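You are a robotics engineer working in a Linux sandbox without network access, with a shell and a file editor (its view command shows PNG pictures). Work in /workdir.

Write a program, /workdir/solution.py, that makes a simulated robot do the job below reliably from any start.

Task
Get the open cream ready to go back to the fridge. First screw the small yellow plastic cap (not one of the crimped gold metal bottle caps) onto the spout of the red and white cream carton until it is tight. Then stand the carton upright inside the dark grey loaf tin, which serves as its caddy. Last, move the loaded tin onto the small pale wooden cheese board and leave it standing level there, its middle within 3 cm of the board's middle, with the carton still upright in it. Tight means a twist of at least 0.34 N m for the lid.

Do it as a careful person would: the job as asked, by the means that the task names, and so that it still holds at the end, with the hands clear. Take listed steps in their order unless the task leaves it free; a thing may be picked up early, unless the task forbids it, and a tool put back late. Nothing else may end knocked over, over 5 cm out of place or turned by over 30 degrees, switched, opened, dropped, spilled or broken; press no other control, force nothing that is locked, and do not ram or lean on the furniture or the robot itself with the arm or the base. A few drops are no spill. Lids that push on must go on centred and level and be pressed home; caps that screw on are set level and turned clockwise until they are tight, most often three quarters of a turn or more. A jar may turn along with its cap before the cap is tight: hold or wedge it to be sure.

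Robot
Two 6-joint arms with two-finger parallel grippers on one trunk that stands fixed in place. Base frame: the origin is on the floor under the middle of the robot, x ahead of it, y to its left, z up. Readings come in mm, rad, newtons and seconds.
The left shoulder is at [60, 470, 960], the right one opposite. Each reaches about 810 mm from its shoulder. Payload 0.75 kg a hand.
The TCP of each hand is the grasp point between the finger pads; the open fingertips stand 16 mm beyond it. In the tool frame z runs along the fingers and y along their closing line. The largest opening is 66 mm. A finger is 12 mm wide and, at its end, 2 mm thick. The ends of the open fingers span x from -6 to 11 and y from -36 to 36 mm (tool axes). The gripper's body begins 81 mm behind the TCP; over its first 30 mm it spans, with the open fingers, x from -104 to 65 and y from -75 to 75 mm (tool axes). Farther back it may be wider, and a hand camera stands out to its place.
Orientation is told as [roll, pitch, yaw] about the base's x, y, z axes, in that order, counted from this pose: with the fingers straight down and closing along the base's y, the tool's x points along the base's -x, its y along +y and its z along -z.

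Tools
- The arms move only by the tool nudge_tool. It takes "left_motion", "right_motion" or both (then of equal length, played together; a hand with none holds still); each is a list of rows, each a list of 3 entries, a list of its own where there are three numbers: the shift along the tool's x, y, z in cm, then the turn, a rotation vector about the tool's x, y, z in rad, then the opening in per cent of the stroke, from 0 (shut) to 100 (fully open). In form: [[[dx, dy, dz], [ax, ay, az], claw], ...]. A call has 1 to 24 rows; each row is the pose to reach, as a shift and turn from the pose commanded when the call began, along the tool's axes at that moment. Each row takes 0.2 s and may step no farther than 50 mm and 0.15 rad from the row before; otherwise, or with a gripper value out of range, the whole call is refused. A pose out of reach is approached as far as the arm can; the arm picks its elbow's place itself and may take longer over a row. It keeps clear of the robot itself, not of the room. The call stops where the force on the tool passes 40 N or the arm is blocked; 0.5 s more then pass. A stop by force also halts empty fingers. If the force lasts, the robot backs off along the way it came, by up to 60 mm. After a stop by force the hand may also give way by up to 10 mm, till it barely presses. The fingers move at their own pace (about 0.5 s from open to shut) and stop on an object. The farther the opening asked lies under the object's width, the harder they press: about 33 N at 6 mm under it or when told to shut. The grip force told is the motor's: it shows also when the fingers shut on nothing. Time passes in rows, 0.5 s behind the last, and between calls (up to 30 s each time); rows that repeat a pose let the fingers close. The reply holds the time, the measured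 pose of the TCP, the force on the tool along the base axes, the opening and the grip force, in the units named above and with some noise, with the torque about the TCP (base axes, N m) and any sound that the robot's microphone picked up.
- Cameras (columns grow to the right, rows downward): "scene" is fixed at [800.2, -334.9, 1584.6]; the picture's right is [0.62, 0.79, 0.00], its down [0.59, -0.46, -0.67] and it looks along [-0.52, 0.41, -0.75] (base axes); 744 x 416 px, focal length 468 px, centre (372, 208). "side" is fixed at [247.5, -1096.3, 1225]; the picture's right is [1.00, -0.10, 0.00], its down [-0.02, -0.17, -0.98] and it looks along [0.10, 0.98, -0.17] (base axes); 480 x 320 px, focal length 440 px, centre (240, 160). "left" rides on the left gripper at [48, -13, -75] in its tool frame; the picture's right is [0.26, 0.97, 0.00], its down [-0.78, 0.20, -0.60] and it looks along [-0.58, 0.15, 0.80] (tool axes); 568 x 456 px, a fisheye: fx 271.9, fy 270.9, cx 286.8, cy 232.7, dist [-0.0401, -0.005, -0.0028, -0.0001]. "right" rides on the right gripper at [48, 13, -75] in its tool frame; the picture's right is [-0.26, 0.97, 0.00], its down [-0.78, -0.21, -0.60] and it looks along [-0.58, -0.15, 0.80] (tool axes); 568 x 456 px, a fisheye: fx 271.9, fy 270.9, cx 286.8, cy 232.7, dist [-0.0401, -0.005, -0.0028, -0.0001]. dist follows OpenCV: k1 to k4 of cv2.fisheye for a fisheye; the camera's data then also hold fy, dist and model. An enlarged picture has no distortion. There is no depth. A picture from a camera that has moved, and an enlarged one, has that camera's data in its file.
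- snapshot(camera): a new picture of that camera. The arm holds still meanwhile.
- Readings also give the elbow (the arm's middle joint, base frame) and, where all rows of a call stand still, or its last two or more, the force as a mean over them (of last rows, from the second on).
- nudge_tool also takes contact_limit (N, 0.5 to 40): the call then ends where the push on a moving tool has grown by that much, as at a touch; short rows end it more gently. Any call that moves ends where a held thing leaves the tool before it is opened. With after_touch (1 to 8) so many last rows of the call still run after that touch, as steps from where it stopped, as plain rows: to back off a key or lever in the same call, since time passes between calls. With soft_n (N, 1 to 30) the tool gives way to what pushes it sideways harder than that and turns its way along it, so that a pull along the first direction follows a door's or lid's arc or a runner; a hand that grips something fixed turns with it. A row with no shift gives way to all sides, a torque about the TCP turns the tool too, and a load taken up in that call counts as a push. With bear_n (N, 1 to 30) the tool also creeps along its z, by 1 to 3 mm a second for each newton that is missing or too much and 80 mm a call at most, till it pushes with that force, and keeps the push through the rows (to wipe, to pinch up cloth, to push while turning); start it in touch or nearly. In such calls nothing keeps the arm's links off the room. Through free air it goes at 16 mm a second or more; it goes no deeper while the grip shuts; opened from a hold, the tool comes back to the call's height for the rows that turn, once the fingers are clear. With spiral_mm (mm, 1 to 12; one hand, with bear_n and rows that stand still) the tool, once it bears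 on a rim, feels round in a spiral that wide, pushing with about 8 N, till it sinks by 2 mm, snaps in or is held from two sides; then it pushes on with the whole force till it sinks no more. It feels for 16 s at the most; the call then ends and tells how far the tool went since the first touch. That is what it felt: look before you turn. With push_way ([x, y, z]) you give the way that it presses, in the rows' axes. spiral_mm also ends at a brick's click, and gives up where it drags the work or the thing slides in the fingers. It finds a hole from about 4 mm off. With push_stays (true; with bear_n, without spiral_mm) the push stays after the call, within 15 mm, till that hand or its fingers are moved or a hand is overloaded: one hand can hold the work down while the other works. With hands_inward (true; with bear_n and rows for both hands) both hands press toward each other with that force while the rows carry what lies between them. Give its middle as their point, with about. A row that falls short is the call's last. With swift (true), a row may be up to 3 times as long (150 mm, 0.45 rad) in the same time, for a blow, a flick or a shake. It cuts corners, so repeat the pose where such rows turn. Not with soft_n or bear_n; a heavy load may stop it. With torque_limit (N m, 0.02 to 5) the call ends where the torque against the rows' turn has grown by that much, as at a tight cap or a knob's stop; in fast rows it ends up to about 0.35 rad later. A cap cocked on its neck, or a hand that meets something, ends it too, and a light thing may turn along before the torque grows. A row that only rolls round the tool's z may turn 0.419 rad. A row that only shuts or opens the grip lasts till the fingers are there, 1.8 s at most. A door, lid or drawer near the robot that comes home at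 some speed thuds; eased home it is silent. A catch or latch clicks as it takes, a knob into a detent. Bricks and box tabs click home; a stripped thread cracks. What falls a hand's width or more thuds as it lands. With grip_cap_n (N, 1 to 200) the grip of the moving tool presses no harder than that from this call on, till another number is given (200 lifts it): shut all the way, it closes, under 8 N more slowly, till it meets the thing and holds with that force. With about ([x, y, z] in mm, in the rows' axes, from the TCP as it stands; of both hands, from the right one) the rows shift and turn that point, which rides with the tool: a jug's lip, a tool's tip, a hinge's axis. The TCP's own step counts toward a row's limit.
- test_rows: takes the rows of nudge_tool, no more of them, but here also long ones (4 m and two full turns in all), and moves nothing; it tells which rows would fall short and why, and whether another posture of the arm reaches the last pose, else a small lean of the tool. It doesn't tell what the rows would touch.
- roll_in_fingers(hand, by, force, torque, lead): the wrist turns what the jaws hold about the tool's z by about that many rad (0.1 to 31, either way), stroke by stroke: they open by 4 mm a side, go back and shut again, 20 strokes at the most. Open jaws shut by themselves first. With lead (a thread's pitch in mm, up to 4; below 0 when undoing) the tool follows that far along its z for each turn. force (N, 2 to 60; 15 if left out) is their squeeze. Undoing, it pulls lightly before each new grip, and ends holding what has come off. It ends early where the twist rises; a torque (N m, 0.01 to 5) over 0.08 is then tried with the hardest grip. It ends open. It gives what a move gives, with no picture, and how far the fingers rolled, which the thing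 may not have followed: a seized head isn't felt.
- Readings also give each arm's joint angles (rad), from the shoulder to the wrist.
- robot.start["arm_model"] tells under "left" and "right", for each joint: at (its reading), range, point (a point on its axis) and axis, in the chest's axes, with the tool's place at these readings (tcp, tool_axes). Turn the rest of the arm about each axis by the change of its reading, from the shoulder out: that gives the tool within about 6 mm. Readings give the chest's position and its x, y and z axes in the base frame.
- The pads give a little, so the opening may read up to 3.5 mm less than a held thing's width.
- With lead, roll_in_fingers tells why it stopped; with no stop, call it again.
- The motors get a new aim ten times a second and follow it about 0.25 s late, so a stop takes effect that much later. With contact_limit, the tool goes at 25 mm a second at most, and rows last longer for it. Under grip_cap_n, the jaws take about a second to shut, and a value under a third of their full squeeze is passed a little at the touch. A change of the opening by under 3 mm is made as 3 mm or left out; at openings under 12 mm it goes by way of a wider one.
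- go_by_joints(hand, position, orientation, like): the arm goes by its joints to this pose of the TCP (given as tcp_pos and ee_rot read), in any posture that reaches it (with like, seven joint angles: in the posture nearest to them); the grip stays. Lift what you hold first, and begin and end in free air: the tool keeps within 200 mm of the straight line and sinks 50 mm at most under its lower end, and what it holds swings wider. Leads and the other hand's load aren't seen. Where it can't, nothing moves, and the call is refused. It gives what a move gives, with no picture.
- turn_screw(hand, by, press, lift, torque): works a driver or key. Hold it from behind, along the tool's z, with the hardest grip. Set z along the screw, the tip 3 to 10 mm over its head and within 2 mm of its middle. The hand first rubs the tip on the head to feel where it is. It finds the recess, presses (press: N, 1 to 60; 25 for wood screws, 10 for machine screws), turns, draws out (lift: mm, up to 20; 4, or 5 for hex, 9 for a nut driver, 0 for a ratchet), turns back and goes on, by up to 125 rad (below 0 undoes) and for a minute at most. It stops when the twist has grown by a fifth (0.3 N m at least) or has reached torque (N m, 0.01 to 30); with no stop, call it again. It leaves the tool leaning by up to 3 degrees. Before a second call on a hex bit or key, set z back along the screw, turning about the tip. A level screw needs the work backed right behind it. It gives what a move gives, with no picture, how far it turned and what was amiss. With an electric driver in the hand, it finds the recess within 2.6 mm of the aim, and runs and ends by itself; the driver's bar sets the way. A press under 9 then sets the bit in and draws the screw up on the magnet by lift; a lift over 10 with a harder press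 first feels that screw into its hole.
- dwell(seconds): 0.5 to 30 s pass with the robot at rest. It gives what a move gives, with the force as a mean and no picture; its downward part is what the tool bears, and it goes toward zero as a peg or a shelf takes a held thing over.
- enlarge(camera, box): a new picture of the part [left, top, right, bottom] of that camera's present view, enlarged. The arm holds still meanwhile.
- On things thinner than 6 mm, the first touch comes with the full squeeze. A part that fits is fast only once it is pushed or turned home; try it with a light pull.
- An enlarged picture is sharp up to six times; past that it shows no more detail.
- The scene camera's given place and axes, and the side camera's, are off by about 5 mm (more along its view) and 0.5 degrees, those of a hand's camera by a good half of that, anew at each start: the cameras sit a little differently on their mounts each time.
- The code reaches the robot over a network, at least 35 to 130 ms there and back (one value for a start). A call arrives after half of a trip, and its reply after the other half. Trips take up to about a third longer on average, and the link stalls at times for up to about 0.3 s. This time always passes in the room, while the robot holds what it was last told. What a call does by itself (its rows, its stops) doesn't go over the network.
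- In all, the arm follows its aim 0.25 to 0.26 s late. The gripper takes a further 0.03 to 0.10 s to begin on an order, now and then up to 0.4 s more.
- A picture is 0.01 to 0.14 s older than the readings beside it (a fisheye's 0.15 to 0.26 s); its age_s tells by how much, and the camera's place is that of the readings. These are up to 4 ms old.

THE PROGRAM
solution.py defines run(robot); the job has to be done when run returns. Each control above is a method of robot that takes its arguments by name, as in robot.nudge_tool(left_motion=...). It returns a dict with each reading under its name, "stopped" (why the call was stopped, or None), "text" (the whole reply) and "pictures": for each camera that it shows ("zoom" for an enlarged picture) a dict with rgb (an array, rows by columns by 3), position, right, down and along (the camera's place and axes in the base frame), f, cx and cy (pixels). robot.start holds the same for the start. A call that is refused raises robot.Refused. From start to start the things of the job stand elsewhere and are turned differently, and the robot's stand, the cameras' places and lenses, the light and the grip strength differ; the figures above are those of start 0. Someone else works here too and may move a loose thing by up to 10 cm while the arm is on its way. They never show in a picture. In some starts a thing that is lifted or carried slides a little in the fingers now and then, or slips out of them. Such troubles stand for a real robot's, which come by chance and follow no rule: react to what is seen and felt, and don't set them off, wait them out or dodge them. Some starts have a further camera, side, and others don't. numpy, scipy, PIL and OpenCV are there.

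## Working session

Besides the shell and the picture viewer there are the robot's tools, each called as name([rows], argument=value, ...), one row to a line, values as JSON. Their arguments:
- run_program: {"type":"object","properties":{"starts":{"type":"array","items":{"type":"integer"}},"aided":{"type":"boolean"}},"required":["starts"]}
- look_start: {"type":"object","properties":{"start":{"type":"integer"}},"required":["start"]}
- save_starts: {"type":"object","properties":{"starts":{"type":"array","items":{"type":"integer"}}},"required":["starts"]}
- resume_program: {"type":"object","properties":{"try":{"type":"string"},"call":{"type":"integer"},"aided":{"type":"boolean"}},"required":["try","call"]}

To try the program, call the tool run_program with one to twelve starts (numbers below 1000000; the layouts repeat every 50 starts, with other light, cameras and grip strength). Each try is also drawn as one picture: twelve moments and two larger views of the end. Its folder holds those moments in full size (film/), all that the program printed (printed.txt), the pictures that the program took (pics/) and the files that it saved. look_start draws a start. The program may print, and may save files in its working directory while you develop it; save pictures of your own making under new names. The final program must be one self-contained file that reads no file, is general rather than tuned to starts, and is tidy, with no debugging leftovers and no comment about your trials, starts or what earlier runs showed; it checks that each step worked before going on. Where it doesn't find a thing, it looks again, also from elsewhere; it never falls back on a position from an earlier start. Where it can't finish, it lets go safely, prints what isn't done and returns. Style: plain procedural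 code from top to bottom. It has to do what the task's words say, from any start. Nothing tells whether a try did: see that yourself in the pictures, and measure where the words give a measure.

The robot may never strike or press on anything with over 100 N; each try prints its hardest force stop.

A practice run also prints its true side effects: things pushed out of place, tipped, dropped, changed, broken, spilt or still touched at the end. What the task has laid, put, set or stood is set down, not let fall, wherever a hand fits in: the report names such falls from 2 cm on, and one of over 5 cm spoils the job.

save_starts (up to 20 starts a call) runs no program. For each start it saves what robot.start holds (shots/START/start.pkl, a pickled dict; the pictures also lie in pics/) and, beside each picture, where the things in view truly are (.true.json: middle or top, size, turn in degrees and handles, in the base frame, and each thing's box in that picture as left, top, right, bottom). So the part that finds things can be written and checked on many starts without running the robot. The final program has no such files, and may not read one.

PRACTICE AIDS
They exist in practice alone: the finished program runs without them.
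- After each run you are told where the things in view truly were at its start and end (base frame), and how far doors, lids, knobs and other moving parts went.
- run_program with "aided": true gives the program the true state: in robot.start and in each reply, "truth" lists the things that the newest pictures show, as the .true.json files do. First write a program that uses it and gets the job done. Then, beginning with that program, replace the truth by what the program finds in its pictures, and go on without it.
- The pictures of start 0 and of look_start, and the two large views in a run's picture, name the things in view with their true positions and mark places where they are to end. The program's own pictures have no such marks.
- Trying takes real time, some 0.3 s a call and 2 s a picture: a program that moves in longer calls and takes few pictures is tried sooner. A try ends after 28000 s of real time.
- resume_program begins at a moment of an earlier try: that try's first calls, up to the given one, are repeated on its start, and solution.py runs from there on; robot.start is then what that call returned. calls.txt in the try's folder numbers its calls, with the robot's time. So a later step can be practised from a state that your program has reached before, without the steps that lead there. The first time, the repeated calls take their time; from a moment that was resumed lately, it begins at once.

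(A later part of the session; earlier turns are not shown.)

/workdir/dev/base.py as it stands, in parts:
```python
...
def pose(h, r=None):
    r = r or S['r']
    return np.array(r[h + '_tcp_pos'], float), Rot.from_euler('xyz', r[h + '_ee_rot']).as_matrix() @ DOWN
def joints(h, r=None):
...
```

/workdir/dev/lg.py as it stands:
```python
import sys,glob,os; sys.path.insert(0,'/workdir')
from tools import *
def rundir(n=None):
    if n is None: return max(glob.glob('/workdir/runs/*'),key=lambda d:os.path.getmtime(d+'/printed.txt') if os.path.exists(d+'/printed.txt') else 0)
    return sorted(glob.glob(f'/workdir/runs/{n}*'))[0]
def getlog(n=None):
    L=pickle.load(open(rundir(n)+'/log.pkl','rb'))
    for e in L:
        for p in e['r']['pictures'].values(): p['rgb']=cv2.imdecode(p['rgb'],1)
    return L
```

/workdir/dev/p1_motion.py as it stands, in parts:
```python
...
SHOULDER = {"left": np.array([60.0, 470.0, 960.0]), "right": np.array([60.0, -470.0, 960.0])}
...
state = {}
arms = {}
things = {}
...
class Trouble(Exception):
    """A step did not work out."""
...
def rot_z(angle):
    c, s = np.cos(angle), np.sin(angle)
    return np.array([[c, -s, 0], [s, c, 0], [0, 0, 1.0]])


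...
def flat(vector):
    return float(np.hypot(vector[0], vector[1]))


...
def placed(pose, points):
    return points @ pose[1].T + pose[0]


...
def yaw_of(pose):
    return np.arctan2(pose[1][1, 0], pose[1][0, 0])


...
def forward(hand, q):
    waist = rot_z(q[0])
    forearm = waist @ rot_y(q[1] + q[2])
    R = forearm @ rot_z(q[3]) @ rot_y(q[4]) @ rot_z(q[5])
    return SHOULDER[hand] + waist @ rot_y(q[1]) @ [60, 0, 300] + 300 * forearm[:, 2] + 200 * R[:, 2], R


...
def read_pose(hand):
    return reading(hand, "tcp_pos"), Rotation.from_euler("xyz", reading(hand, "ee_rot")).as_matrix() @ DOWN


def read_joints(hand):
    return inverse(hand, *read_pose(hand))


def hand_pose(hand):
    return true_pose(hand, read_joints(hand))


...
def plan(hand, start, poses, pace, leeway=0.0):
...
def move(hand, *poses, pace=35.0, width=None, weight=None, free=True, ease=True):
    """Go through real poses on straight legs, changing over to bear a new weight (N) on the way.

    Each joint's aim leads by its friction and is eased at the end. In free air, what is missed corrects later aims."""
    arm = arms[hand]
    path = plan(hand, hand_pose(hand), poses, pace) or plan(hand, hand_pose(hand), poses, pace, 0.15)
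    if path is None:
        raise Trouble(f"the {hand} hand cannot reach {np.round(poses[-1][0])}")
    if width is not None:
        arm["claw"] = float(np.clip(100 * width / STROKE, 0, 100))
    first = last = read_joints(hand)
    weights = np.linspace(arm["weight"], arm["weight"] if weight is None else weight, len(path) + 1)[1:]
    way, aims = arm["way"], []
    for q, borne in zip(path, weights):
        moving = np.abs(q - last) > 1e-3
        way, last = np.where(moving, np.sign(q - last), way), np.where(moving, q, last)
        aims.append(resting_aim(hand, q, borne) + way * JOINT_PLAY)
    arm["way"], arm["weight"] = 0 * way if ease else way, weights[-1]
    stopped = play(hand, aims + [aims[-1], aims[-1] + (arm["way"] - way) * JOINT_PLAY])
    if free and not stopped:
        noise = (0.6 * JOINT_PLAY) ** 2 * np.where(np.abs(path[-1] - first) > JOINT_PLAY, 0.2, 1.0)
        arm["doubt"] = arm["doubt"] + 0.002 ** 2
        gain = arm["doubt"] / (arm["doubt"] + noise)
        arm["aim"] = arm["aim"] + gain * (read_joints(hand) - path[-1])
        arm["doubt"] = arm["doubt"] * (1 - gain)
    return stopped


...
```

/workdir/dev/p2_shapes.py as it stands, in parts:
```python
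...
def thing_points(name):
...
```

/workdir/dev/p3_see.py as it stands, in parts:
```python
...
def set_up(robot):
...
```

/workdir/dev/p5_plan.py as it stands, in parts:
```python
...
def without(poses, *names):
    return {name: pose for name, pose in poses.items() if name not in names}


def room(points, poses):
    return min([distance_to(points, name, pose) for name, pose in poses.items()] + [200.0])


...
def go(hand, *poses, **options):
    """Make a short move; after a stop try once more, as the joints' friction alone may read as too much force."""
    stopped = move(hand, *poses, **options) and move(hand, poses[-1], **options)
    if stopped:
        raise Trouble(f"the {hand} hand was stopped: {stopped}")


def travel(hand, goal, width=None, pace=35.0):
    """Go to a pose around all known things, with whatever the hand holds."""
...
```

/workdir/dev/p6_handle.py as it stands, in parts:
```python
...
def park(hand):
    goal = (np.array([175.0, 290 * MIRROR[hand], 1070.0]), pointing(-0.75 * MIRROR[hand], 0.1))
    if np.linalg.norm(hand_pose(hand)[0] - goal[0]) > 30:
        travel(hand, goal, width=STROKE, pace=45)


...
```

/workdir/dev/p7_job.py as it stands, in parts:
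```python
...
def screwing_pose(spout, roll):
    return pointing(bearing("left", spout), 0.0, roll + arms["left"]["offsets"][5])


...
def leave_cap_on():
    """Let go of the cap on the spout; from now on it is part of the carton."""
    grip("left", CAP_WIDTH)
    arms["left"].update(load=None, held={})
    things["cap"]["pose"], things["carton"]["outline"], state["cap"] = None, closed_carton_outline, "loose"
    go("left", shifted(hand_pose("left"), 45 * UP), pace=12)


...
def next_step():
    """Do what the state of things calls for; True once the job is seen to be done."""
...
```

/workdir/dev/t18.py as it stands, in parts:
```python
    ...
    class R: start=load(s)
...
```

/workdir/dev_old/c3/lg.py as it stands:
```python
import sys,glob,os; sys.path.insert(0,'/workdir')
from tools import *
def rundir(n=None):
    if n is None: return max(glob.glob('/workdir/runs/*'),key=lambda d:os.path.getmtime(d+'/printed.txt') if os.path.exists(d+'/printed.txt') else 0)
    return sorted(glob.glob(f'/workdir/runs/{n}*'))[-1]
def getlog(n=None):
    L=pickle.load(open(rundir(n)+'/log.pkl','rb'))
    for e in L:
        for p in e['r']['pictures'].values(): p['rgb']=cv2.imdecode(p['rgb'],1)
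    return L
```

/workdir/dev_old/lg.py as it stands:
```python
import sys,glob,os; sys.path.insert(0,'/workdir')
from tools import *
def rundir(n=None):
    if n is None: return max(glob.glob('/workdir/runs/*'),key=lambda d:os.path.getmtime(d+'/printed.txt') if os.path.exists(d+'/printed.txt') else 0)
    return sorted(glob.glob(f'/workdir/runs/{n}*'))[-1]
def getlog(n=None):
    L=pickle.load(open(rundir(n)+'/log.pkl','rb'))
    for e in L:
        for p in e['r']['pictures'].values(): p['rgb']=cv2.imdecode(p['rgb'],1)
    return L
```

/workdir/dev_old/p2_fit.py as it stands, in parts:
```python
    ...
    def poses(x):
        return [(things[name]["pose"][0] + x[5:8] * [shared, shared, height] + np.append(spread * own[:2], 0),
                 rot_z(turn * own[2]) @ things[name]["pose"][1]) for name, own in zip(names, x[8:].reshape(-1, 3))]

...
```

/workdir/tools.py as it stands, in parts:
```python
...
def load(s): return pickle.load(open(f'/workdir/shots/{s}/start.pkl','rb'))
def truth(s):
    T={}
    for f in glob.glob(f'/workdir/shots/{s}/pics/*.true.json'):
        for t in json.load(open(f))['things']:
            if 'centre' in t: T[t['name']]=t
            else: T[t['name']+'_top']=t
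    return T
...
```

```bash
cd /workdir; cat runs/027_start2/trace.txt | cut -c1-260 | head -60; cat dev/ov.py; cat dev/pics.py; cat dev/t18.py
```

```text
[124 #76] lifted r p [359.3 118.2 952.8] F [ 1.2  6.5 -6.6] M [-0.04, 0.03, -0.39] o 53.70 g 13.40 q5 -76.02 
[124 #76]    TRUE carton [370, 122, 933] y119 t1
[124 #77]   load carton 0.49 moved [-0.1  0.1 -0. ] [-0.4  0.1  0.3] tilt [0.3 0.3]
[124 #78] STOPPED stopped in row 15 (right hand): the held thing left the tool; the commanded pose is now the measured one
[128 #78] end r p [ 360.7  114.3 1039.1] F [ -5.2 -18.5  -2.6] M [-0.15, -0.15, -0.3] o 36.20 g 0.10 q5 -92.03 ['stopped in row 15 (right hand): the held thing left the tool; the commanded pose is now the measured one']
[128 #78]    TRUE cap [373, 119, 991] y-150 t0 carton [373, 119, 926] y119 t0 tin [373, -174, 895] y90 t0 board [525, -53, 872] y90 t0
Traceback (most recent call last):
  File "solution.py", line 1763, in run
    try: _run(Spy(robot))
         ~~~~^^^^^^^^^^^^
  File "solution.py", line 1702, in run
    load_tin()
    ~~~~~~~~^^
  File "solution.py", line 1563, in load_tin
    carry("right", goal, OVER_RIM)
    ~~~~~^^^^^^^^^^^^^^^^^^^^^^^^^
  File "solution.py", line 1695, in carry
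    travel(hand, shifted(tool_at(hand, goal), clearance * UP), pace=7)
    ~~~~~~^^^^^^^^^^^^^^^^^^^^^^^^^^^^^^^^^^^^^^^^^^^^^^^^^^^^^^^^^^^^
  File "solution.py", line 984, in travel
    check_hold(hand)
    ~~~~~~~~~~^^^^^^
  File "solution.py", line 1247, in check_hold
    raise Trouble(f"the {name} is not in the {hand} hand")
<run_path>.Trouble: the carton is not in the right hand

[128 #78] REAL {'nudge_tool': 26, 'snapshot': 1} cpu 1.10
import sys; sys.path.insert(0,'/workdir'); sys.path.insert(0,'/workdir/dev')
from lg import *
import solution as S
np.set_printoptions(precision=2,suppress=True,linewidth=200)
def at(L,n,after=False):
    "restore the state before call n (or after its processing) and return its view"
    i=[k for k,e in enumerate(L) if e['n']==n][0]; e=L[i]
    S.unsnap((L[min(i+1,len(L)-1)] if after else e)['snap'])
    S.state['reply']=[x['r'] for x in L[:i+1] if 'left_opening' in x['r']][-1]
    class R: n=0; last={}
    S.state['robot']=R
    h=e['kw'].get('camera','left')
    return S.hand_view(h,e['r']['pictures'][h]) if h in S.arms else S.room_view(h,e['r']['pictures'][h])
def crop(view,c,half,z,pts=(),gain=1.0):
    M=np.array([[z,0,(half-c[0])*z],[0,z,(half-c[1])*z]],float)
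    rgb=np.where(np.isnan(view['image'][...,:1]),view['rgb']*[.6,.6,1]+[0,0,50],view['rgb']*gain)
    im=cv2.warpAffine(np.clip(rgb,0,255).astype(np.uint8),M,(int(2*half*z),)*2,flags=cv2.INTER_CUBIC)
    for p in pts:
        q=M@[p[0],p[1],1]
        if np.abs(q).max()<5000: cv2.circle(im,(int(round(q[0])),int(round(q[1]))),1,(0,255,255),-1)
    return im
def outline_px(view,outline,pose):
    e=outline(pose[1].T@(S.eye_pose(view)[0]-pose[0])); return S.project(view,e[:,:3]@pose[1].T+pose[0])
def overlay(L,n,z=1.0,c=None,half=None,after=True):
    v=at(L,n,after); pts=[]
    for name,t in S.things.items():
        pose=t['pose']
        for h,a in S.arms.items():
            if name in a['held']: pose=S.compose(S.hand_pose(h),a['held'][name])
        if pose is not None: pts+=list(outline_px(v,t['outline'],pose))
    H,W=v['rgb'].shape[:2]
    return crop(v,c or (W/2,H/2),half or max(H,W)/2,z,pts)
if __name__=='__main__':
    L=getlog(sys.argv[1]); ns=[int(a) for a in sys.argv[2].split(',')]
    cols=min(len(ns),3 if len(ns)!=4 else 2); z=min(1.3,1500/cols/568)
    ims=[cv2.resize(overlay(L,n,z),(int(568*z),)*2) for n in ns]; sheet(ims,cols,'a.jpg',ns)
import sys; sys.path.insert(0,'/workdir/dev')
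from lg import *
L=getlog(sys.argv[1]); ims=[];lab=[]; a,b=int(sys.argv[2]),int(sys.argv[3]); cams=sys.argv[4].split(',') if len(sys.argv)>4 else None
for e in L:
    if e['name'] in('snapshot','enlarge') and a<=e['n']<=b:
        for c,p in e['r']['pictures'].items():
            if not cams or c in cams: ims.append(cv2.resize(p['rgb'],(568,456))); lab.append(f"{e['n']} {c}")
cols=min(len(ims),3 if len(ims)<=6 else 4 if len(ims)<=12 else 5)
sheet(ims,cols,'a.jpg',lab,min(1,1500/568/cols)); print(lab)
import sys; sys.path.insert(0,'dev')
from ov import *
from solution import *
np.set_printoptions(precision=2,suppress=True,linewidth=200)
for s in range(20):
    class R: start=load(s)
    set_up(R); T=truth(s)
    for n in ('tin','board'): things[n]['pose']=(np.array([*T[NAMES[n]]['centre'][:2],860.]),rot_z(np.radians(T[NAMES[n]]['yaw'])))
    tin=things['tin']['pose']; line=f"{s} {tin[0][:2]} {things['board']['pose'][0][:2]}"
    for a in (55,-55):
        things['carton']['pose']=compose(tin,(np.array([a,0,4.]),np.eye(3)))
        m,c=best_tin_move(tin,shifted(things['board']['pose'],25*UP),standing())
        if c:
            h,tool,goal=c; g=relative(tin,tool); end=compose(goal,g)
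            line+=f" | {m:.2f} {h[0]} tip {placed(g,np.array([3,0,16.]))[0]:.0f} lean {np.arcsin(g[1][0,2]):.2f} cam_in {(g[1]@[0,-13*MIRROR[h],0])[1]:.0f} q2 {joints_for(h,*end)[2]:.2f} q5 {joints_for(h,*tool)[5]:.1f} {joints_for(h,*end)[5]:.1f}"
    print(line)
```

```bash
cd /workdir; cat dev/t10.py; cat tools.py; python3 - <<'E'
import sys; sys.path.insert(0,'/workdir')
from tools import *
for s in range(20):
    T=truth(s)
    print(s,*[f"{n[-6:]} {[int(v) for v in T[n]['centre'][:2]]} {T[n]['yaw']:.0f}" for n in ('lid','light cream carton','loaf tin','cheese board') if n in T])
T=truth(19); print({k:([int(x) for x in v['centre']],[int(x) for x in v.get('size',[])]) for k,v in T.items() if 'centre' in v and v['centre'][0]<900})
E
```

```text
import sys; sys.path.insert(0,'dev')
from ov import *
from solution import *
for s in range(20):
    class R: start=load(s)
    set_up(R); T=truth(s); t0=time.time()
    if s==17: T['lid']={'centre':[420,198,865],'yaw':90}
    for n in NAMES: things[n]['pose']=(np.array([*T[NAMES[n]]['centre'][:2],860.]),rot_z(np.radians(T[NAMES[n]]['yaw'])))
    poses=without(standing(),'carton'); c=things['carton']['pose']; h=hold_heading(c)
    line=f"{s} carton {c[0][:2]} {np.degrees(h):.0f} tin {poses['tin'][0][:2]} cap {poses['cap'][0][:2]} now {hold_merit(c,h,poses):.1f} {cap_merit(c,h,poses):.1f}"
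    m,spot=best_work_spot(poses)
    if spot:
        m2,(tool,goal)=best_carton_move(c,spot,standing())
        line+=f" | spot {m:.2f} {spot[0][:2]} {np.degrees(yaw_of(spot)):.0f} move {m2:.2f} lean {np.degrees(np.arccos(-tool[1][2,2])):.0f}"
    print(line,'%.1fs'%(time.time()-t0))
import pickle, json, numpy as np, glob
def load(s): return pickle.load(open(f'/workdir/shots/{s}/start.pkl','rb'))
def truth(s):
    T={}
    for f in glob.glob(f'/workdir/shots/{s}/pics/*.true.json'):
        for t in json.load(open(f))['things']:
            if 'centre' in t: T[t['name']]=t
            else: T[t['name']+'_top']=t
    return T
import cv2
def sheet(ims,cols,name,labels=None,scale=1.0):
    h=max(i.shape[0] for i in ims); w=max(i.shape[1] for i in ims)
    rows=(len(ims)+cols-1)//cols
    S=np.zeros((rows*h,cols*w,3),np.uint8)
    for k,i in enumerate(ims):
        if i.ndim==2: i=np.dstack([i]*3)
        r,c=divmod(k,cols); S[r*h:r*h+i.shape[0],c*w:c*w+i.shape[1]]=i
        if labels is not None: cv2.putText(S,str(labels[k]),(c*w+4,r*h+20),0,0.7,(0,255,255),2)
    if scale!=1: S=cv2.resize(S,None,fx=scale,fy=scale,interpolation=cv2.INTER_AREA if scale<1 else cv2.INTER_CUBIC)
    cv2.imwrite(f'/workdir/v/{name}.png' if '.' not in name else f'/workdir/v/{name}',S[...,::-1])
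0 lid [420, 219] 90 carton [491, 131] 67 af tin [359, -64] 90  board [525, -41] 90
1 lid [389, 120] 90 carton [492, 52] -22 af tin [350, -200] 90  board [494, -140] 90
2 lid [420, 207] 90 carton [411, 125] 130 af tin [373, -174] 90  board [525, -53] 90
3 lid [420, 267] 90 carton [502, 252] 45 af tin [374, -36] 90  board [525, 7] 90
4 lid [420, 146] 90 carton [538, 126] 1 af tin [355, -58] 90  board [525, -114] 90
5 lid [449, 170] 90 carton [354, 127] 84 af tin [403, -257] 90  board [554, -90] 90
6 lid [470, 234] 90 carton [421, 172] 167 af tin [432, -30] 90  board [575, -26] 90
7 lid [420, 152] 90 carton [335, 162] -165 af tin [364, -156] 90  board [525, -108] 90
8 lid [447, 120] 90 carton [520, 33] 177 af tin [398, -92] 90  board [552, -140] 90
9 lid [420, 298] 90 carton [532, 307] 124 af tin [376, 116] 90  board [525, 38] 90
10 lid [420, 190] 90 carton [362, 175] -85 af tin [369, 3] 90  board [525, -70] 90
11 lid [420, 182] 90 carton [336, 63] 123 af tin [356, -189] 90  board [525, -78] 90
12 lid [420, 250] 90 carton [393, 64] -143 af tin [347, -123] 90  board [525, -10] 90
13 lid [393, 170] 90 carton [438, 99] 24 af tin [349, -192] 90  board [498, -90] 90
14 lid [420, 194] 90 carton [335, 43] 80 af tin [355, -142] 90  board [525, -66] 90
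15 lid [420, 221] 90 carton [392, 126] 107 af tin [360, -82] 90  board [525, -39] 90
16 lid [420, 293] 90 carton [517, 284] -4 af tin [377, -51] 90  board [525, 33] 90
17 carton [496, 109] 137 af tin [354, -233] 90  board [525, -62] 90
18 lid [420, 169] 90 carton [503, 216] -124 af tin [359, -208] 90  board [525, -91] 90
19 lid [436, 120] 90 carton [544, 23] -161 af tin [396, -180] 90  board [541, -140] 90
{'light cream carton': ([544, 23, 926], [57, 57, 133]), 'loaf tin': ([396, -180, 895], [250, 130, 70]), 'cheese board': ([541, -140, 872], [200, 130, 25]), 'lid': ([436, 120, 865], [27, 27, 11]), 'kitchen scale tare button': ([665, 706, 879], []), 'kitchen scale': ([720, 620, 869], [170, 220, 18])}
```

```bash
cd /workdir; python3 dev/pics.py 026_start2 79 104
```

```text
['81 scene', '82 scene', '83 left', '84 right', '86 left', '88 left', '90 left', '92 left', '94 scene', '96 right', '98 right', '100 right', '102 right', '104 scene']
```

View /workdir/v/a.jpg

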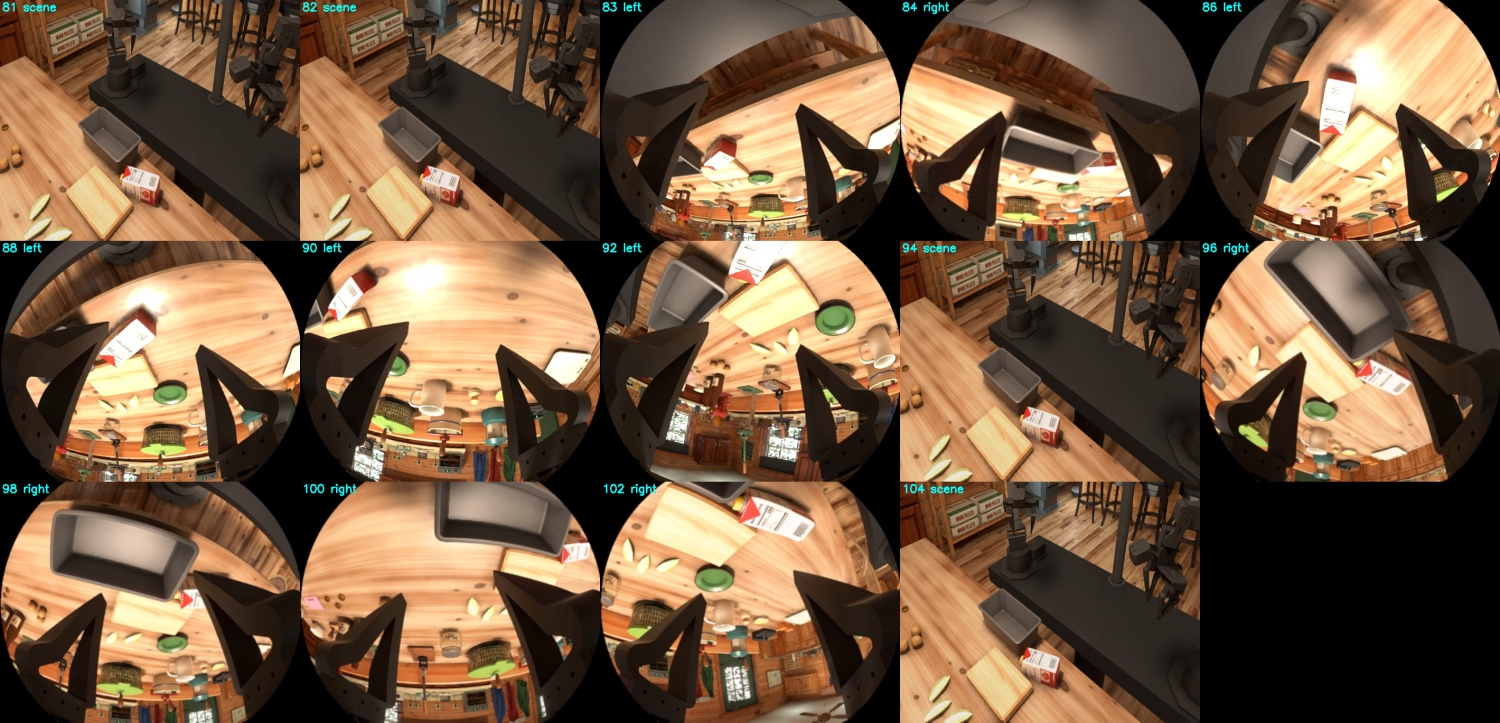

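```bash
cd /workdir; cat > dev/t32.py <<'E'
import sys; sys.path.insert(0,'/workdir'); sys.path.insert(0,'/workdir/dev')
import pickle,glob,numpy as np, solution as S
np.set_printoptions(precision=0,suppress=True,linewidth=200)
for d in sorted(sum([glob.glob(f'runs/{a}*') for a in sys.argv[1:]],[])):
    try: L=pickle.load(open(d+'/log.pkl','rb'))
    except Exception: continue
    rows=[]
    for e in L:
        if e['name']!='nudge_tool': continue
        h='right' if 'right_motion' in e['kw'] else 'left'; a=e['snap']['arms'][h]
        if a['load']=='tin' and 'carton' in a['held']:
            S.state['reply']=e['r']; q=S.read_joints(h); p,R=S.read_pose(h)
            rows.append((h,q,np.linalg.norm(e['r'][h+'_force']),bool(e['r']['stopped']),S.flat(p-S.SHOULDER[h]),np.degrees(np.arccos(-R[2,2])),a['held']))
    if rows:
        h,q,f,st,r,lean,held=max(rows,key=lambda r:r[1][1])
        print(d[5:],h[0],'q',np.degrees(q),'reach %.0f lean %.0f'%(r,lean),'Fmax %.0f'%max(x[2] for x in rows),'stops',sum(x[3] for x in rows),'tin in hand',held['tin'][0],'carton',held['carton'][0])
E
python3 dev/t32.py 023 026; python3 dev/t18.py
```

```text
023_start0 r q [ 44.  33.  71.   7.  49. 127.] reach 597 lean 27 Fmax 15 stops 0 tin in hand [-24.  41.  54.] carton [28. 56. 79.]
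023_start1 r q [ 40.  19.  93.   2.  48. 121.] reach 503 lean 21 Fmax 16 stops 0 tin in hand [-20.  38.  60.] carton [37. 35. 73.]
023_start10 r q [ 42.  30.  77.  11.  48. 120.] reach 574 lean 27 Fmax 13 stops 0 tin in hand [-28.  38.  57.] carton [26. 27. 75.]
023_start11 r q [ 43.  31.  73.   1.  56. 130.] reach 567 lean 21 Fmax 17 stops 0 tin in hand [-20.  38.  61.] carton [37. 33. 73.]
023_start13 r q [ 52.  -4. 129.  -5.  31. 142.] reach 366 lean 25 Fmax 10 stops 0 tin in hand [-19.  38.  60.] carton [40. 38. 74.]
023_start4 r q [ 42.  26.  81.  -1.  51. 127.] reach 546 lean 22 Fmax 20 stops 0 tin in hand [-21.  38.  61.] carton [35. 33. 73.]
023_start5 r q [ 39.  31.  72.   3.  53. 125.] reach 577 lean 23 Fmax 16 stops 0 tin in hand [-13.  38.  63.] carton [41. 32. 74.]
023_start6 r q [ 37.  39.  63.  24.  49. 112.] reach 630 lean 36 Fmax 21 stops 0 tin in hand [-25.  41.  59.] carton [26. 34. 87.]
023_start7 r q [ 38.  26.  83.  14.  47. 120.] reach 554 lean 27 Fmax 15 stops 0 tin in hand [-35.  41.  52.] carton [19. 32. 71.]
023_start8 r q [ 34.  24.  86.  15.  45. 109.] reach 549 lean 28 Fmax 16 stops 0 tin in hand [-30.  41.  59.] carton [23. 34. 78.]
026_start0 r q [ 42.  32.  73.  13.  48. 120.] reach 590 lean 29 Fmax 22 stops 0 tin in hand [-21.  42.  58.] carton [29. 52. 84.]
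026_start12 l q [ -42.   37.   65.  -19.   47. -120.] reach 628 lean 35 Fmax 26 stops 11 tin in hand [-13. -42.  60.] carton [ 34. -28.  82.]
026_start13 r q [ 45.  22.  87.   0.  46. 131.] reach 536 lean 25 Fmax 11 stops 0 tin in hand [-11.  38.  64.] carton [44. 37. 76.]
026_start14 r q [ 43.  29.  78.  10.  46. 124.] reach 578 lean 29 Fmax 14 stops 0 tin in hand [-28.  41.  57.] carton [24. 32. 75.]
026_start15 r q [ 39.  31.  77.  29.  44. 107.] reach 591 lean 36 Fmax 23 stops 0 tin in hand [-32.  39.  51.] carton [18. 31. 79.]
026_start16 l q [ -45.   32.   73.   -8.   46. -125.] reach 597 lean 30 Fmax 22 stops 0 tin in hand [-18. -38.  59.] carton [ 31. -29.  75.]
026_start17 r q [ 46.  32.  71.  -0.  53. 135.] reach 583 lean 24 Fmax 25 stops 0 tin in hand [-22.  38.  61.] carton [36. 29. 72.]
026_start3 l q [ -44.   34.   72.  -21.   42. -119.] reach 616 lean 36 Fmax 18 stops 0 tin in hand [-32. -40.  53.] carton [ 17. -33.  80.]
026_start9 r q [ 46.  36.  68.  18.  41. 124.] reach 631 lean 37 Fmax 20 stops 0 tin in hand [-7. 41. 69.] carton [42. 33. 96.]
0 [359. -64.] [525. -41.] | 0.96 r tip 10 lean 0.45 cam_in -12 q2 1.29 q5 2.5 2.2 | 0.53 l tip 30 lean -0.60 cam_in -12 q2 1.24 q5 -2.5 -2.0
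1 [ 350. -200.] [ 494. -140.] | 0.96 r tip 10 lean 0.45 cam_in -12 q2 1.74 q5 2.0 1.9 | 0.66 r tip 20 lean 0.00 cam_in -12 q2 1.38 q5 2.8 2.5
2 [ 373. -174.] [525. -53.] | 0.96 r tip 10 lean 0.45 cam_in -12 q2 1.34 q5 2.1 2.1 | 0.37 l tip 40 lean -0.60 cam_in -12 q2 1.23 q5 -2.6 -2.1
3 [374. -36.] [525.   7.] | 0.74 r tip 10 lean 0.60 cam_in -12 q2 1.21 q5 2.2 2.1 | 0.96 l tip -10 lean -0.60 cam_in -12 q2 1.27 q5 -2.4 -2.0
4 [355. -58.] [ 525. -114.] | 0.96 r tip 10 lean 0.45 cam_in -12 q2 1.55 q5 2.6 2.0 | 0.44 r tip 40 lean 0.30 cam_in -12 q2 1.34 q5 2.8 2.3
5 [ 403. -257.] [554. -90.] | 0.96 r tip 10 lean 0.60 cam_in -12 q2 1.44 q5 1.1 1.8 | 0.22 r tip 20 lean 0.15 cam_in -12 q2 1.03 q5 2.3 2.3
6 [432. -30.] [575. -26.] | 0.62 r tip -0 lean 0.60 cam_in -12 q2 1.14 q5 2.0 1.9 | 0.10 l tip 50 lean -0.60 cam_in -12 q2 1.14 q5 -2.0 -1.9
7 [ 364. -156.] [ 525. -108.] | 0.96 r tip 10 lean 0.45 cam_in -12 q2 1.53 q5 2.2 2.0 | 0.55 r tip 30 lean 0.15 cam_in -12 q2 1.22 q5 2.7 2.4
8 [398. -92.] [ 552. -140.] | 0.96 r tip 10 lean 0.45 cam_in -12 q2 1.51 q5 2.3 1.9 | 0.58 r tip 30 lean 0.15 cam_in -12 q2 1.23 q5 2.7 2.3
9 [376. 116.] [525.  38.] | 0.56 r tip -30 lean 0.60 cam_in -12 q2 1.25 q5 2.5 2.0 | 0.96 l tip -10 lean -0.45 cam_in -12 q2 1.28 q5 -2.3 -2.2
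10 [369.   3.] [525. -70.] | 0.96 r tip 10 lean 0.45 cam_in -12 q2 1.40 q5 2.6 2.1 | 0.33 r tip 20 lean 0.15 cam_in -12 q2 1.08 q5 2.8 2.4
11 [ 356. -189.] [525. -78.] | 0.96 r tip 10 lean 0.45 cam_in -12 q2 1.43 q5 2.1 2.1 | 0.35 r tip 40 lean 0.30 cam_in -12 q2 1.18 q5 2.5 2.3
12 [ 347. -123.] [525. -10.] | 0.77 r tip -10 lean 0.45 cam_in -12 q2 1.24 q5 2.3 2.2 | 0.84 l tip 0 lean -0.60 cam_in -12 q2 1.24 q5 -2.7 -2.0
13 [ 349. -192.] [498. -90.] | 0.96 r tip 10 lean 0.45 cam_in -12 q2 1.58 q5 2.1 2.1 | 0.63 r tip 30 lean 0.15 cam_in -12 q2 1.25 q5 2.7 2.4
14 [ 355. -142.] [525. -66.] | 0.96 r tip 10 lean 0.45 cam_in -12 q2 1.39 q5 2.3 2.1 | 0.28 r tip 20 lean 0.15 cam_in -12 q2 1.05 q5 2.7 2.4
15 [360. -82.] [525. -39.] | 0.96 r tip 10 lean 0.45 cam_in -12 q2 1.28 q5 2.5 2.2 | 0.55 l tip 30 lean -0.60 cam_in -12 q2 1.24 q5 -2.5 -2.0
16 [377. -51.] [525.  33.] | 0.58 r tip -0 lean 0.60 cam_in -12 q2 1.13 q5 2.0 2.1 | 0.96 l tip -10 lean -0.60 cam_in -12 q2 1.38 q5 -2.5 -1.9
17 [ 354. -233.] [525. -62.] | 0.96 r tip 10 lean 0.60 cam_in -12 q2 1.48 q5 1.3 1.8 | 0.22 r tip 20 lean 0.15 cam_in -12 q2 1.03 q5 2.6 2.4
18 [ 359. -208.] [525. -91.] | 0.96 r tip 10 lean 0.60 cam_in -12 q2 1.57 q5 1.4 1.8 | 0.49 r tip 40 lean 0.30 cam_in -12 q2 1.24 q5 2.5 2.3
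19 [ 396. -180.] [ 541. -140.] | 0.96 r tip 10 lean 0.60 cam_in -12 q2 1.63 q5 1.4 1.6 | 0.65 r tip 30 lean 0.15 cam_in -12 q2 1.28 q5 2.6 2.3
```

```bash
cd /workdir; rm -rf dev_old/c6; cp -r dev dev_old/c6; cat > dev/mock.py <<'E'
"kinematic dry run of the planner on random layouts"
import sys; sys.path.insert(0,'/workdir'); sys.path.insert(0,'/workdir/dev')
import numpy as np, time, solution as S
from scipy.spatial.transform import Rotation
from tools import load, truth
np.set_printoptions(precision=0,suppress=True,linewidth=200)
class R: start=load(0); Refused=type('Refused',(Exception,),{}); last={}; n=0
S.calibrate_mount=lambda *a:None
OUT=[]
def setq(h,q):
    p,M=S.forward(h,q); r=S.state['reply']; r[h+'_tcp_pos']=p; r[h+'_ee_rot']=Rotation.from_matrix(M@S.DOWN).as_euler('xyz')
def move(hand,*poses,pace=35.,width=None,**k):
    path=S.plan(hand,S.hand_pose(hand),poses,pace) or S.plan(hand,S.hand_pose(hand),poses,pace,0.15)
    if path is None: raise S.Trouble(f'the {hand} hand cannot reach {np.round(poses[-1][0])}')
    setq(hand,path[-1])
    if width is not None: S.state['reply'][hand+'_opening']=width
    if S.arms[hand]['load']=='tin': STAT['q1']=max(STAT.get('q1',-9),path[-1][1]); STAT['q2']=min(STAT.get('q2',9),path[-1][2]); STAT['h']=hand[0]
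def grip(hand,width,**k):
    n=S.arms[hand]['load']; S.state['reply'][hand+'_opening']={'cap':25,'carton':54,'tin':4}[n] if width==0 else width
    if width==0: OUT.append(f'{hand[0]}:{n}')
def screw_on():
    spout=S.things['carton']['pose'][0]+S.SPOUT_TOP*S.UP; M=S.screwing_pose(spout,S.FIRST_ROLL)
    S.travel('left',(spout+45*S.UP-22*M[:,0],M)); S.go('left',(spout+15*S.UP,M)); q=S.read_joints('left'); q[5]=2.0; setq('left',q); S.leave_cap_on(); S.state['cap']='tight'
_chosen=S.chosen
def chosen(o,what):
    if o[0]<0.45: OUT.append(f'[{what} {o[0]:.2f}]')
    return _chosen(o,what)
STAT={}
def patch():
    S.move=move; S.grip=grip; S.look=lambda *a:[]; S.measure_load=lambda v:1.0; S.hand_view=lambda h:None; S.sink=lambda *a:None
    S.show=S.tell=S.say=lambda *a:None; S.screw_on=screw_on; S.chosen=chosen
def layout(seed):
    g=np.random.default_rng(seed)
    while True:
        b=np.array([525 if g.random()<.6 else g.uniform(494,575),g.uniform(-140,40)]); cap=b+[-105,260]
        t=np.array([b[0]-g.uniform(143,180),g.uniform(-257,116)]); c=np.array([g.uniform(335,545),g.uniform(20,310)])
        P={'board':(b,90),'cap':(cap,0),'tin':(t,90),'carton':(c,g.uniform(0,360))}
        if g.random()<.4:
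            n=g.choice(['tin','tin','carton','cap','board']); a=g.uniform(0,7); P[n]=(P[n][0]+g.uniform(40,100)*np.array([np.cos(a),np.sin(a)]),P[n][1]+g.uniform(-15,15))
        P={n:(np.array([*p,860.]),S.rot_z(np.radians(a))) for n,(p,a) in P.items()}
        if min(p[0][0] for p in P.values())>330 and all(S.room(S.placed(P[n],S.thing_points(n)),S.without(P,n))>(12 if n in('cap','carton') else 5) for n in P): return P
def start(P):
    S.state.clear(); R.start=dict(load(0)); S.set_up(R); OUT.clear(); STAT.clear()
    for n in P: S.things[n]['pose']=P[n]
    for h in S.arms: S.park(h)
def finish():
    try:
        for k in range(14):
            if S.next_step(): return True
        OUT.append('LOOP')
    except S.Trouble as e: OUT.append('TROUBLE '+str(e))
if __name__=='__main__':
    patch(); bad=0; seeds=range(int(sys.argv[1]),int(sys.argv[2])) if len(sys.argv)>2 else [int(x) for x in sys.argv[1].split(',')]
    for seed in seeds:
        P=layout(seed); t0=time.time(); start(P); ok=finish(); bad+=not ok
        if not ok or '[' in ' '.join(OUT) or len(OUT)>6 or STAT['q1']>0.58:
            print(seed,*[f'{n} {P[n][0][:2]}' for n in P],'%.0f'%(np.degrees(S.yaw_of(P['carton']))%90),' '.join(OUT),STAT and '%s q1 %.0f q2 %.0f'%(STAT['h'],np.degrees(STAT['q1']),np.degrees(STAT['q2'])),'%.0fs'%(time.time()-t0),flush=True)
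    print('bad',bad,'of',len(seeds))
E
(python3 dev/mock.py 0 40 > /tmp/m1.txt 2>&1 &  python3 dev/mock.py 40 80 > /tmp/m2.txt 2>&1; wait); cat /tmp/m1.txt /tmp/m2.txt | cut -c1-260
```

```text
2 board [561. -50.] cap [456. 210.] tin [ 393. -131.] carton [351.  78.] 46 r:carton l:cap r:tin r q1 34 q2 71 1s
5 board [559. -47.] cap [454. 213.] tin [ 398. -290.] carton [416. 138.] 16 l:carton r:carton l:cap r:tin r q1 34 q2 71 3s
12 board [525.  30.] cap [420. 290.] tin [ 414. -201.] carton [408.  87.] 61 l:carton r:carton l:cap r:tin r q1 35 q2 69 2s
13 board [563.   6.] cap [458. 266.] tin [ 411. -228.] carton [534. 198.] 1 l:carton r:carton l:cap [take the tin 0.45] r:tin r q1 38 q2 64 2s
18 board [525. -11.] cap [420. 249.] tin [ 372. -226.] carton [539. 184.] 52 l:carton r:carton l:cap r:tin r q1 33 q2 72 2s
21 board [543. -12.] cap [438. 248.] tin [397. -22.] carton [541. 143.] 40 l:carton r:carton l:cap r:tin r q1 36 q2 67 2s
24 board [525. -11.] cap [420. 249.] tin [ 368. -237.] carton [485. 233.] 30 l:carton r:carton l:cap r:tin r q1 33 q2 72 2s
26 board [548. -31.] cap [420. 162.] tin [379.   9.] carton [506. 179.] 48 r:tin l:cap l:carton r:carton l:cap r:tin r q1 34 q2 71 4s
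28 board [566.  -2.] cap [461. 258.] tin [ 421. -238.] carton [404. 274.] 72 l:carton r:carton l:cap r:tin r q1 37 q2 65 2s
31 board [525. -26.] cap [420. 234.] tin [360. -10.] carton [544. 188.] 51 r:tin l:carton r:carton l:cap r:tin r q1 34 q2 68 3s
bad 0 of 40
41 board [550.  27.] cap [400. 279.] tin [ 348. -102.] carton [510. 231.] 19 l:carton r:carton l:cap l:tin l q1 35 q2 69 3s
42 board [448.  64.] cap [425. 275.] tin [ 361. -222.] carton [540. 241.] 13 l:carton r:carton l:cap r:tin r q1 35 q2 69 3s
43 board [505.  93.] cap [437. 290.] tin [ 362. -244.] carton [360. 241.] 45 l:carton r:carton l:cap [take the tin 0.25] r:tin r q1 35 q2 69 2s
47 board [525.  -5.] cap [420. 255.] tin [353. -50.] carton [559. 199.] 69 l:carton r:carton l:cap l:tin l q1 36 q2 68 2s
50 board [525.  38.] cap [420. 298.] tin [ 367. -134.] carton [361.  52.] 84 l:carton r:carton l:cap l:tin l q1 38 q2 63 2s
51 board [525.  34.] cap [420. 294.] tin [ 365. -141.] carton [515. 234.] 49 l:carton r:carton l:cap l:tin l q1 37 q2 65 3s
52 board [609. -47.] cap [436. 214.] tin [397. -52.] carton [538. 135.] 6 l:carton r:carton l:cap r:tin r q1 37 q2 66 3s
57 board [539. -24.] cap [434. 236.] tin [ 393. -163.] carton [451. 163.] 35 l:carton r:carton l:cap r:tin r q1 34 q2 71 2s
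58 board [554. -32.] cap [420. 267.] tin [ 352. -211.] carton [377. 181.] 68 l:carton r:carton l:cap r:tin r q1 37 q2 65 3s
59 board [525.   9.] cap [420. 269.] tin [ 378. -116.] carton [374.  66.] 2 l:carton r:carton l:cap l:tin l q1 37 q2 65 2s
61 board [525.  11.] cap [420. 271.] tin [ 381. -249.] carton [532. 301.] 39 l:carton r:carton l:cap r:tin r q1 35 q2 68 2s
62 board [555.   1.] cap [450. 261.] tin [401.   2.] carton [529. 169.] 45 r:tin l:carton r:carton l:cap l:tin l q1 38 q2 63 3s
69 board [525. -18.] cap [420. 242.] tin [353.   6.] carton [537. 229.] 4 r:tin l:carton r:carton l:cap r:tin r q1 33 q2 68 3s
72 board [542.  61.] cap [420. 257.] tin [ 361. -235.] carton [434. 162.] 77 l:carton r:carton l:cap [take the tin 0.22] r:tin r q1 35 q2 68 3s
74 board [525.   9.] cap [420. 269.] tin [ 359. -140.] carton [363. 297.] 64 l:carton r:carton l:cap l:tin l q1 39 q2 62 3s
76 board [584.  25.] cap [469. 243.] tin [ 404. -228.] carton [400. 183.] 78 l:carton r:carton l:cap [stand the carton in the tin 0.42] [take the tin 0.10] TROUBLE there is no room to take the tin {} 2s
77 board [525.  -4.] cap [431. 344.] tin [ 379. -111.] carton [336. 154.] 31 r:carton l:cap l:tin l q1 36 q2 67 1s
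bad 1 of 40
```

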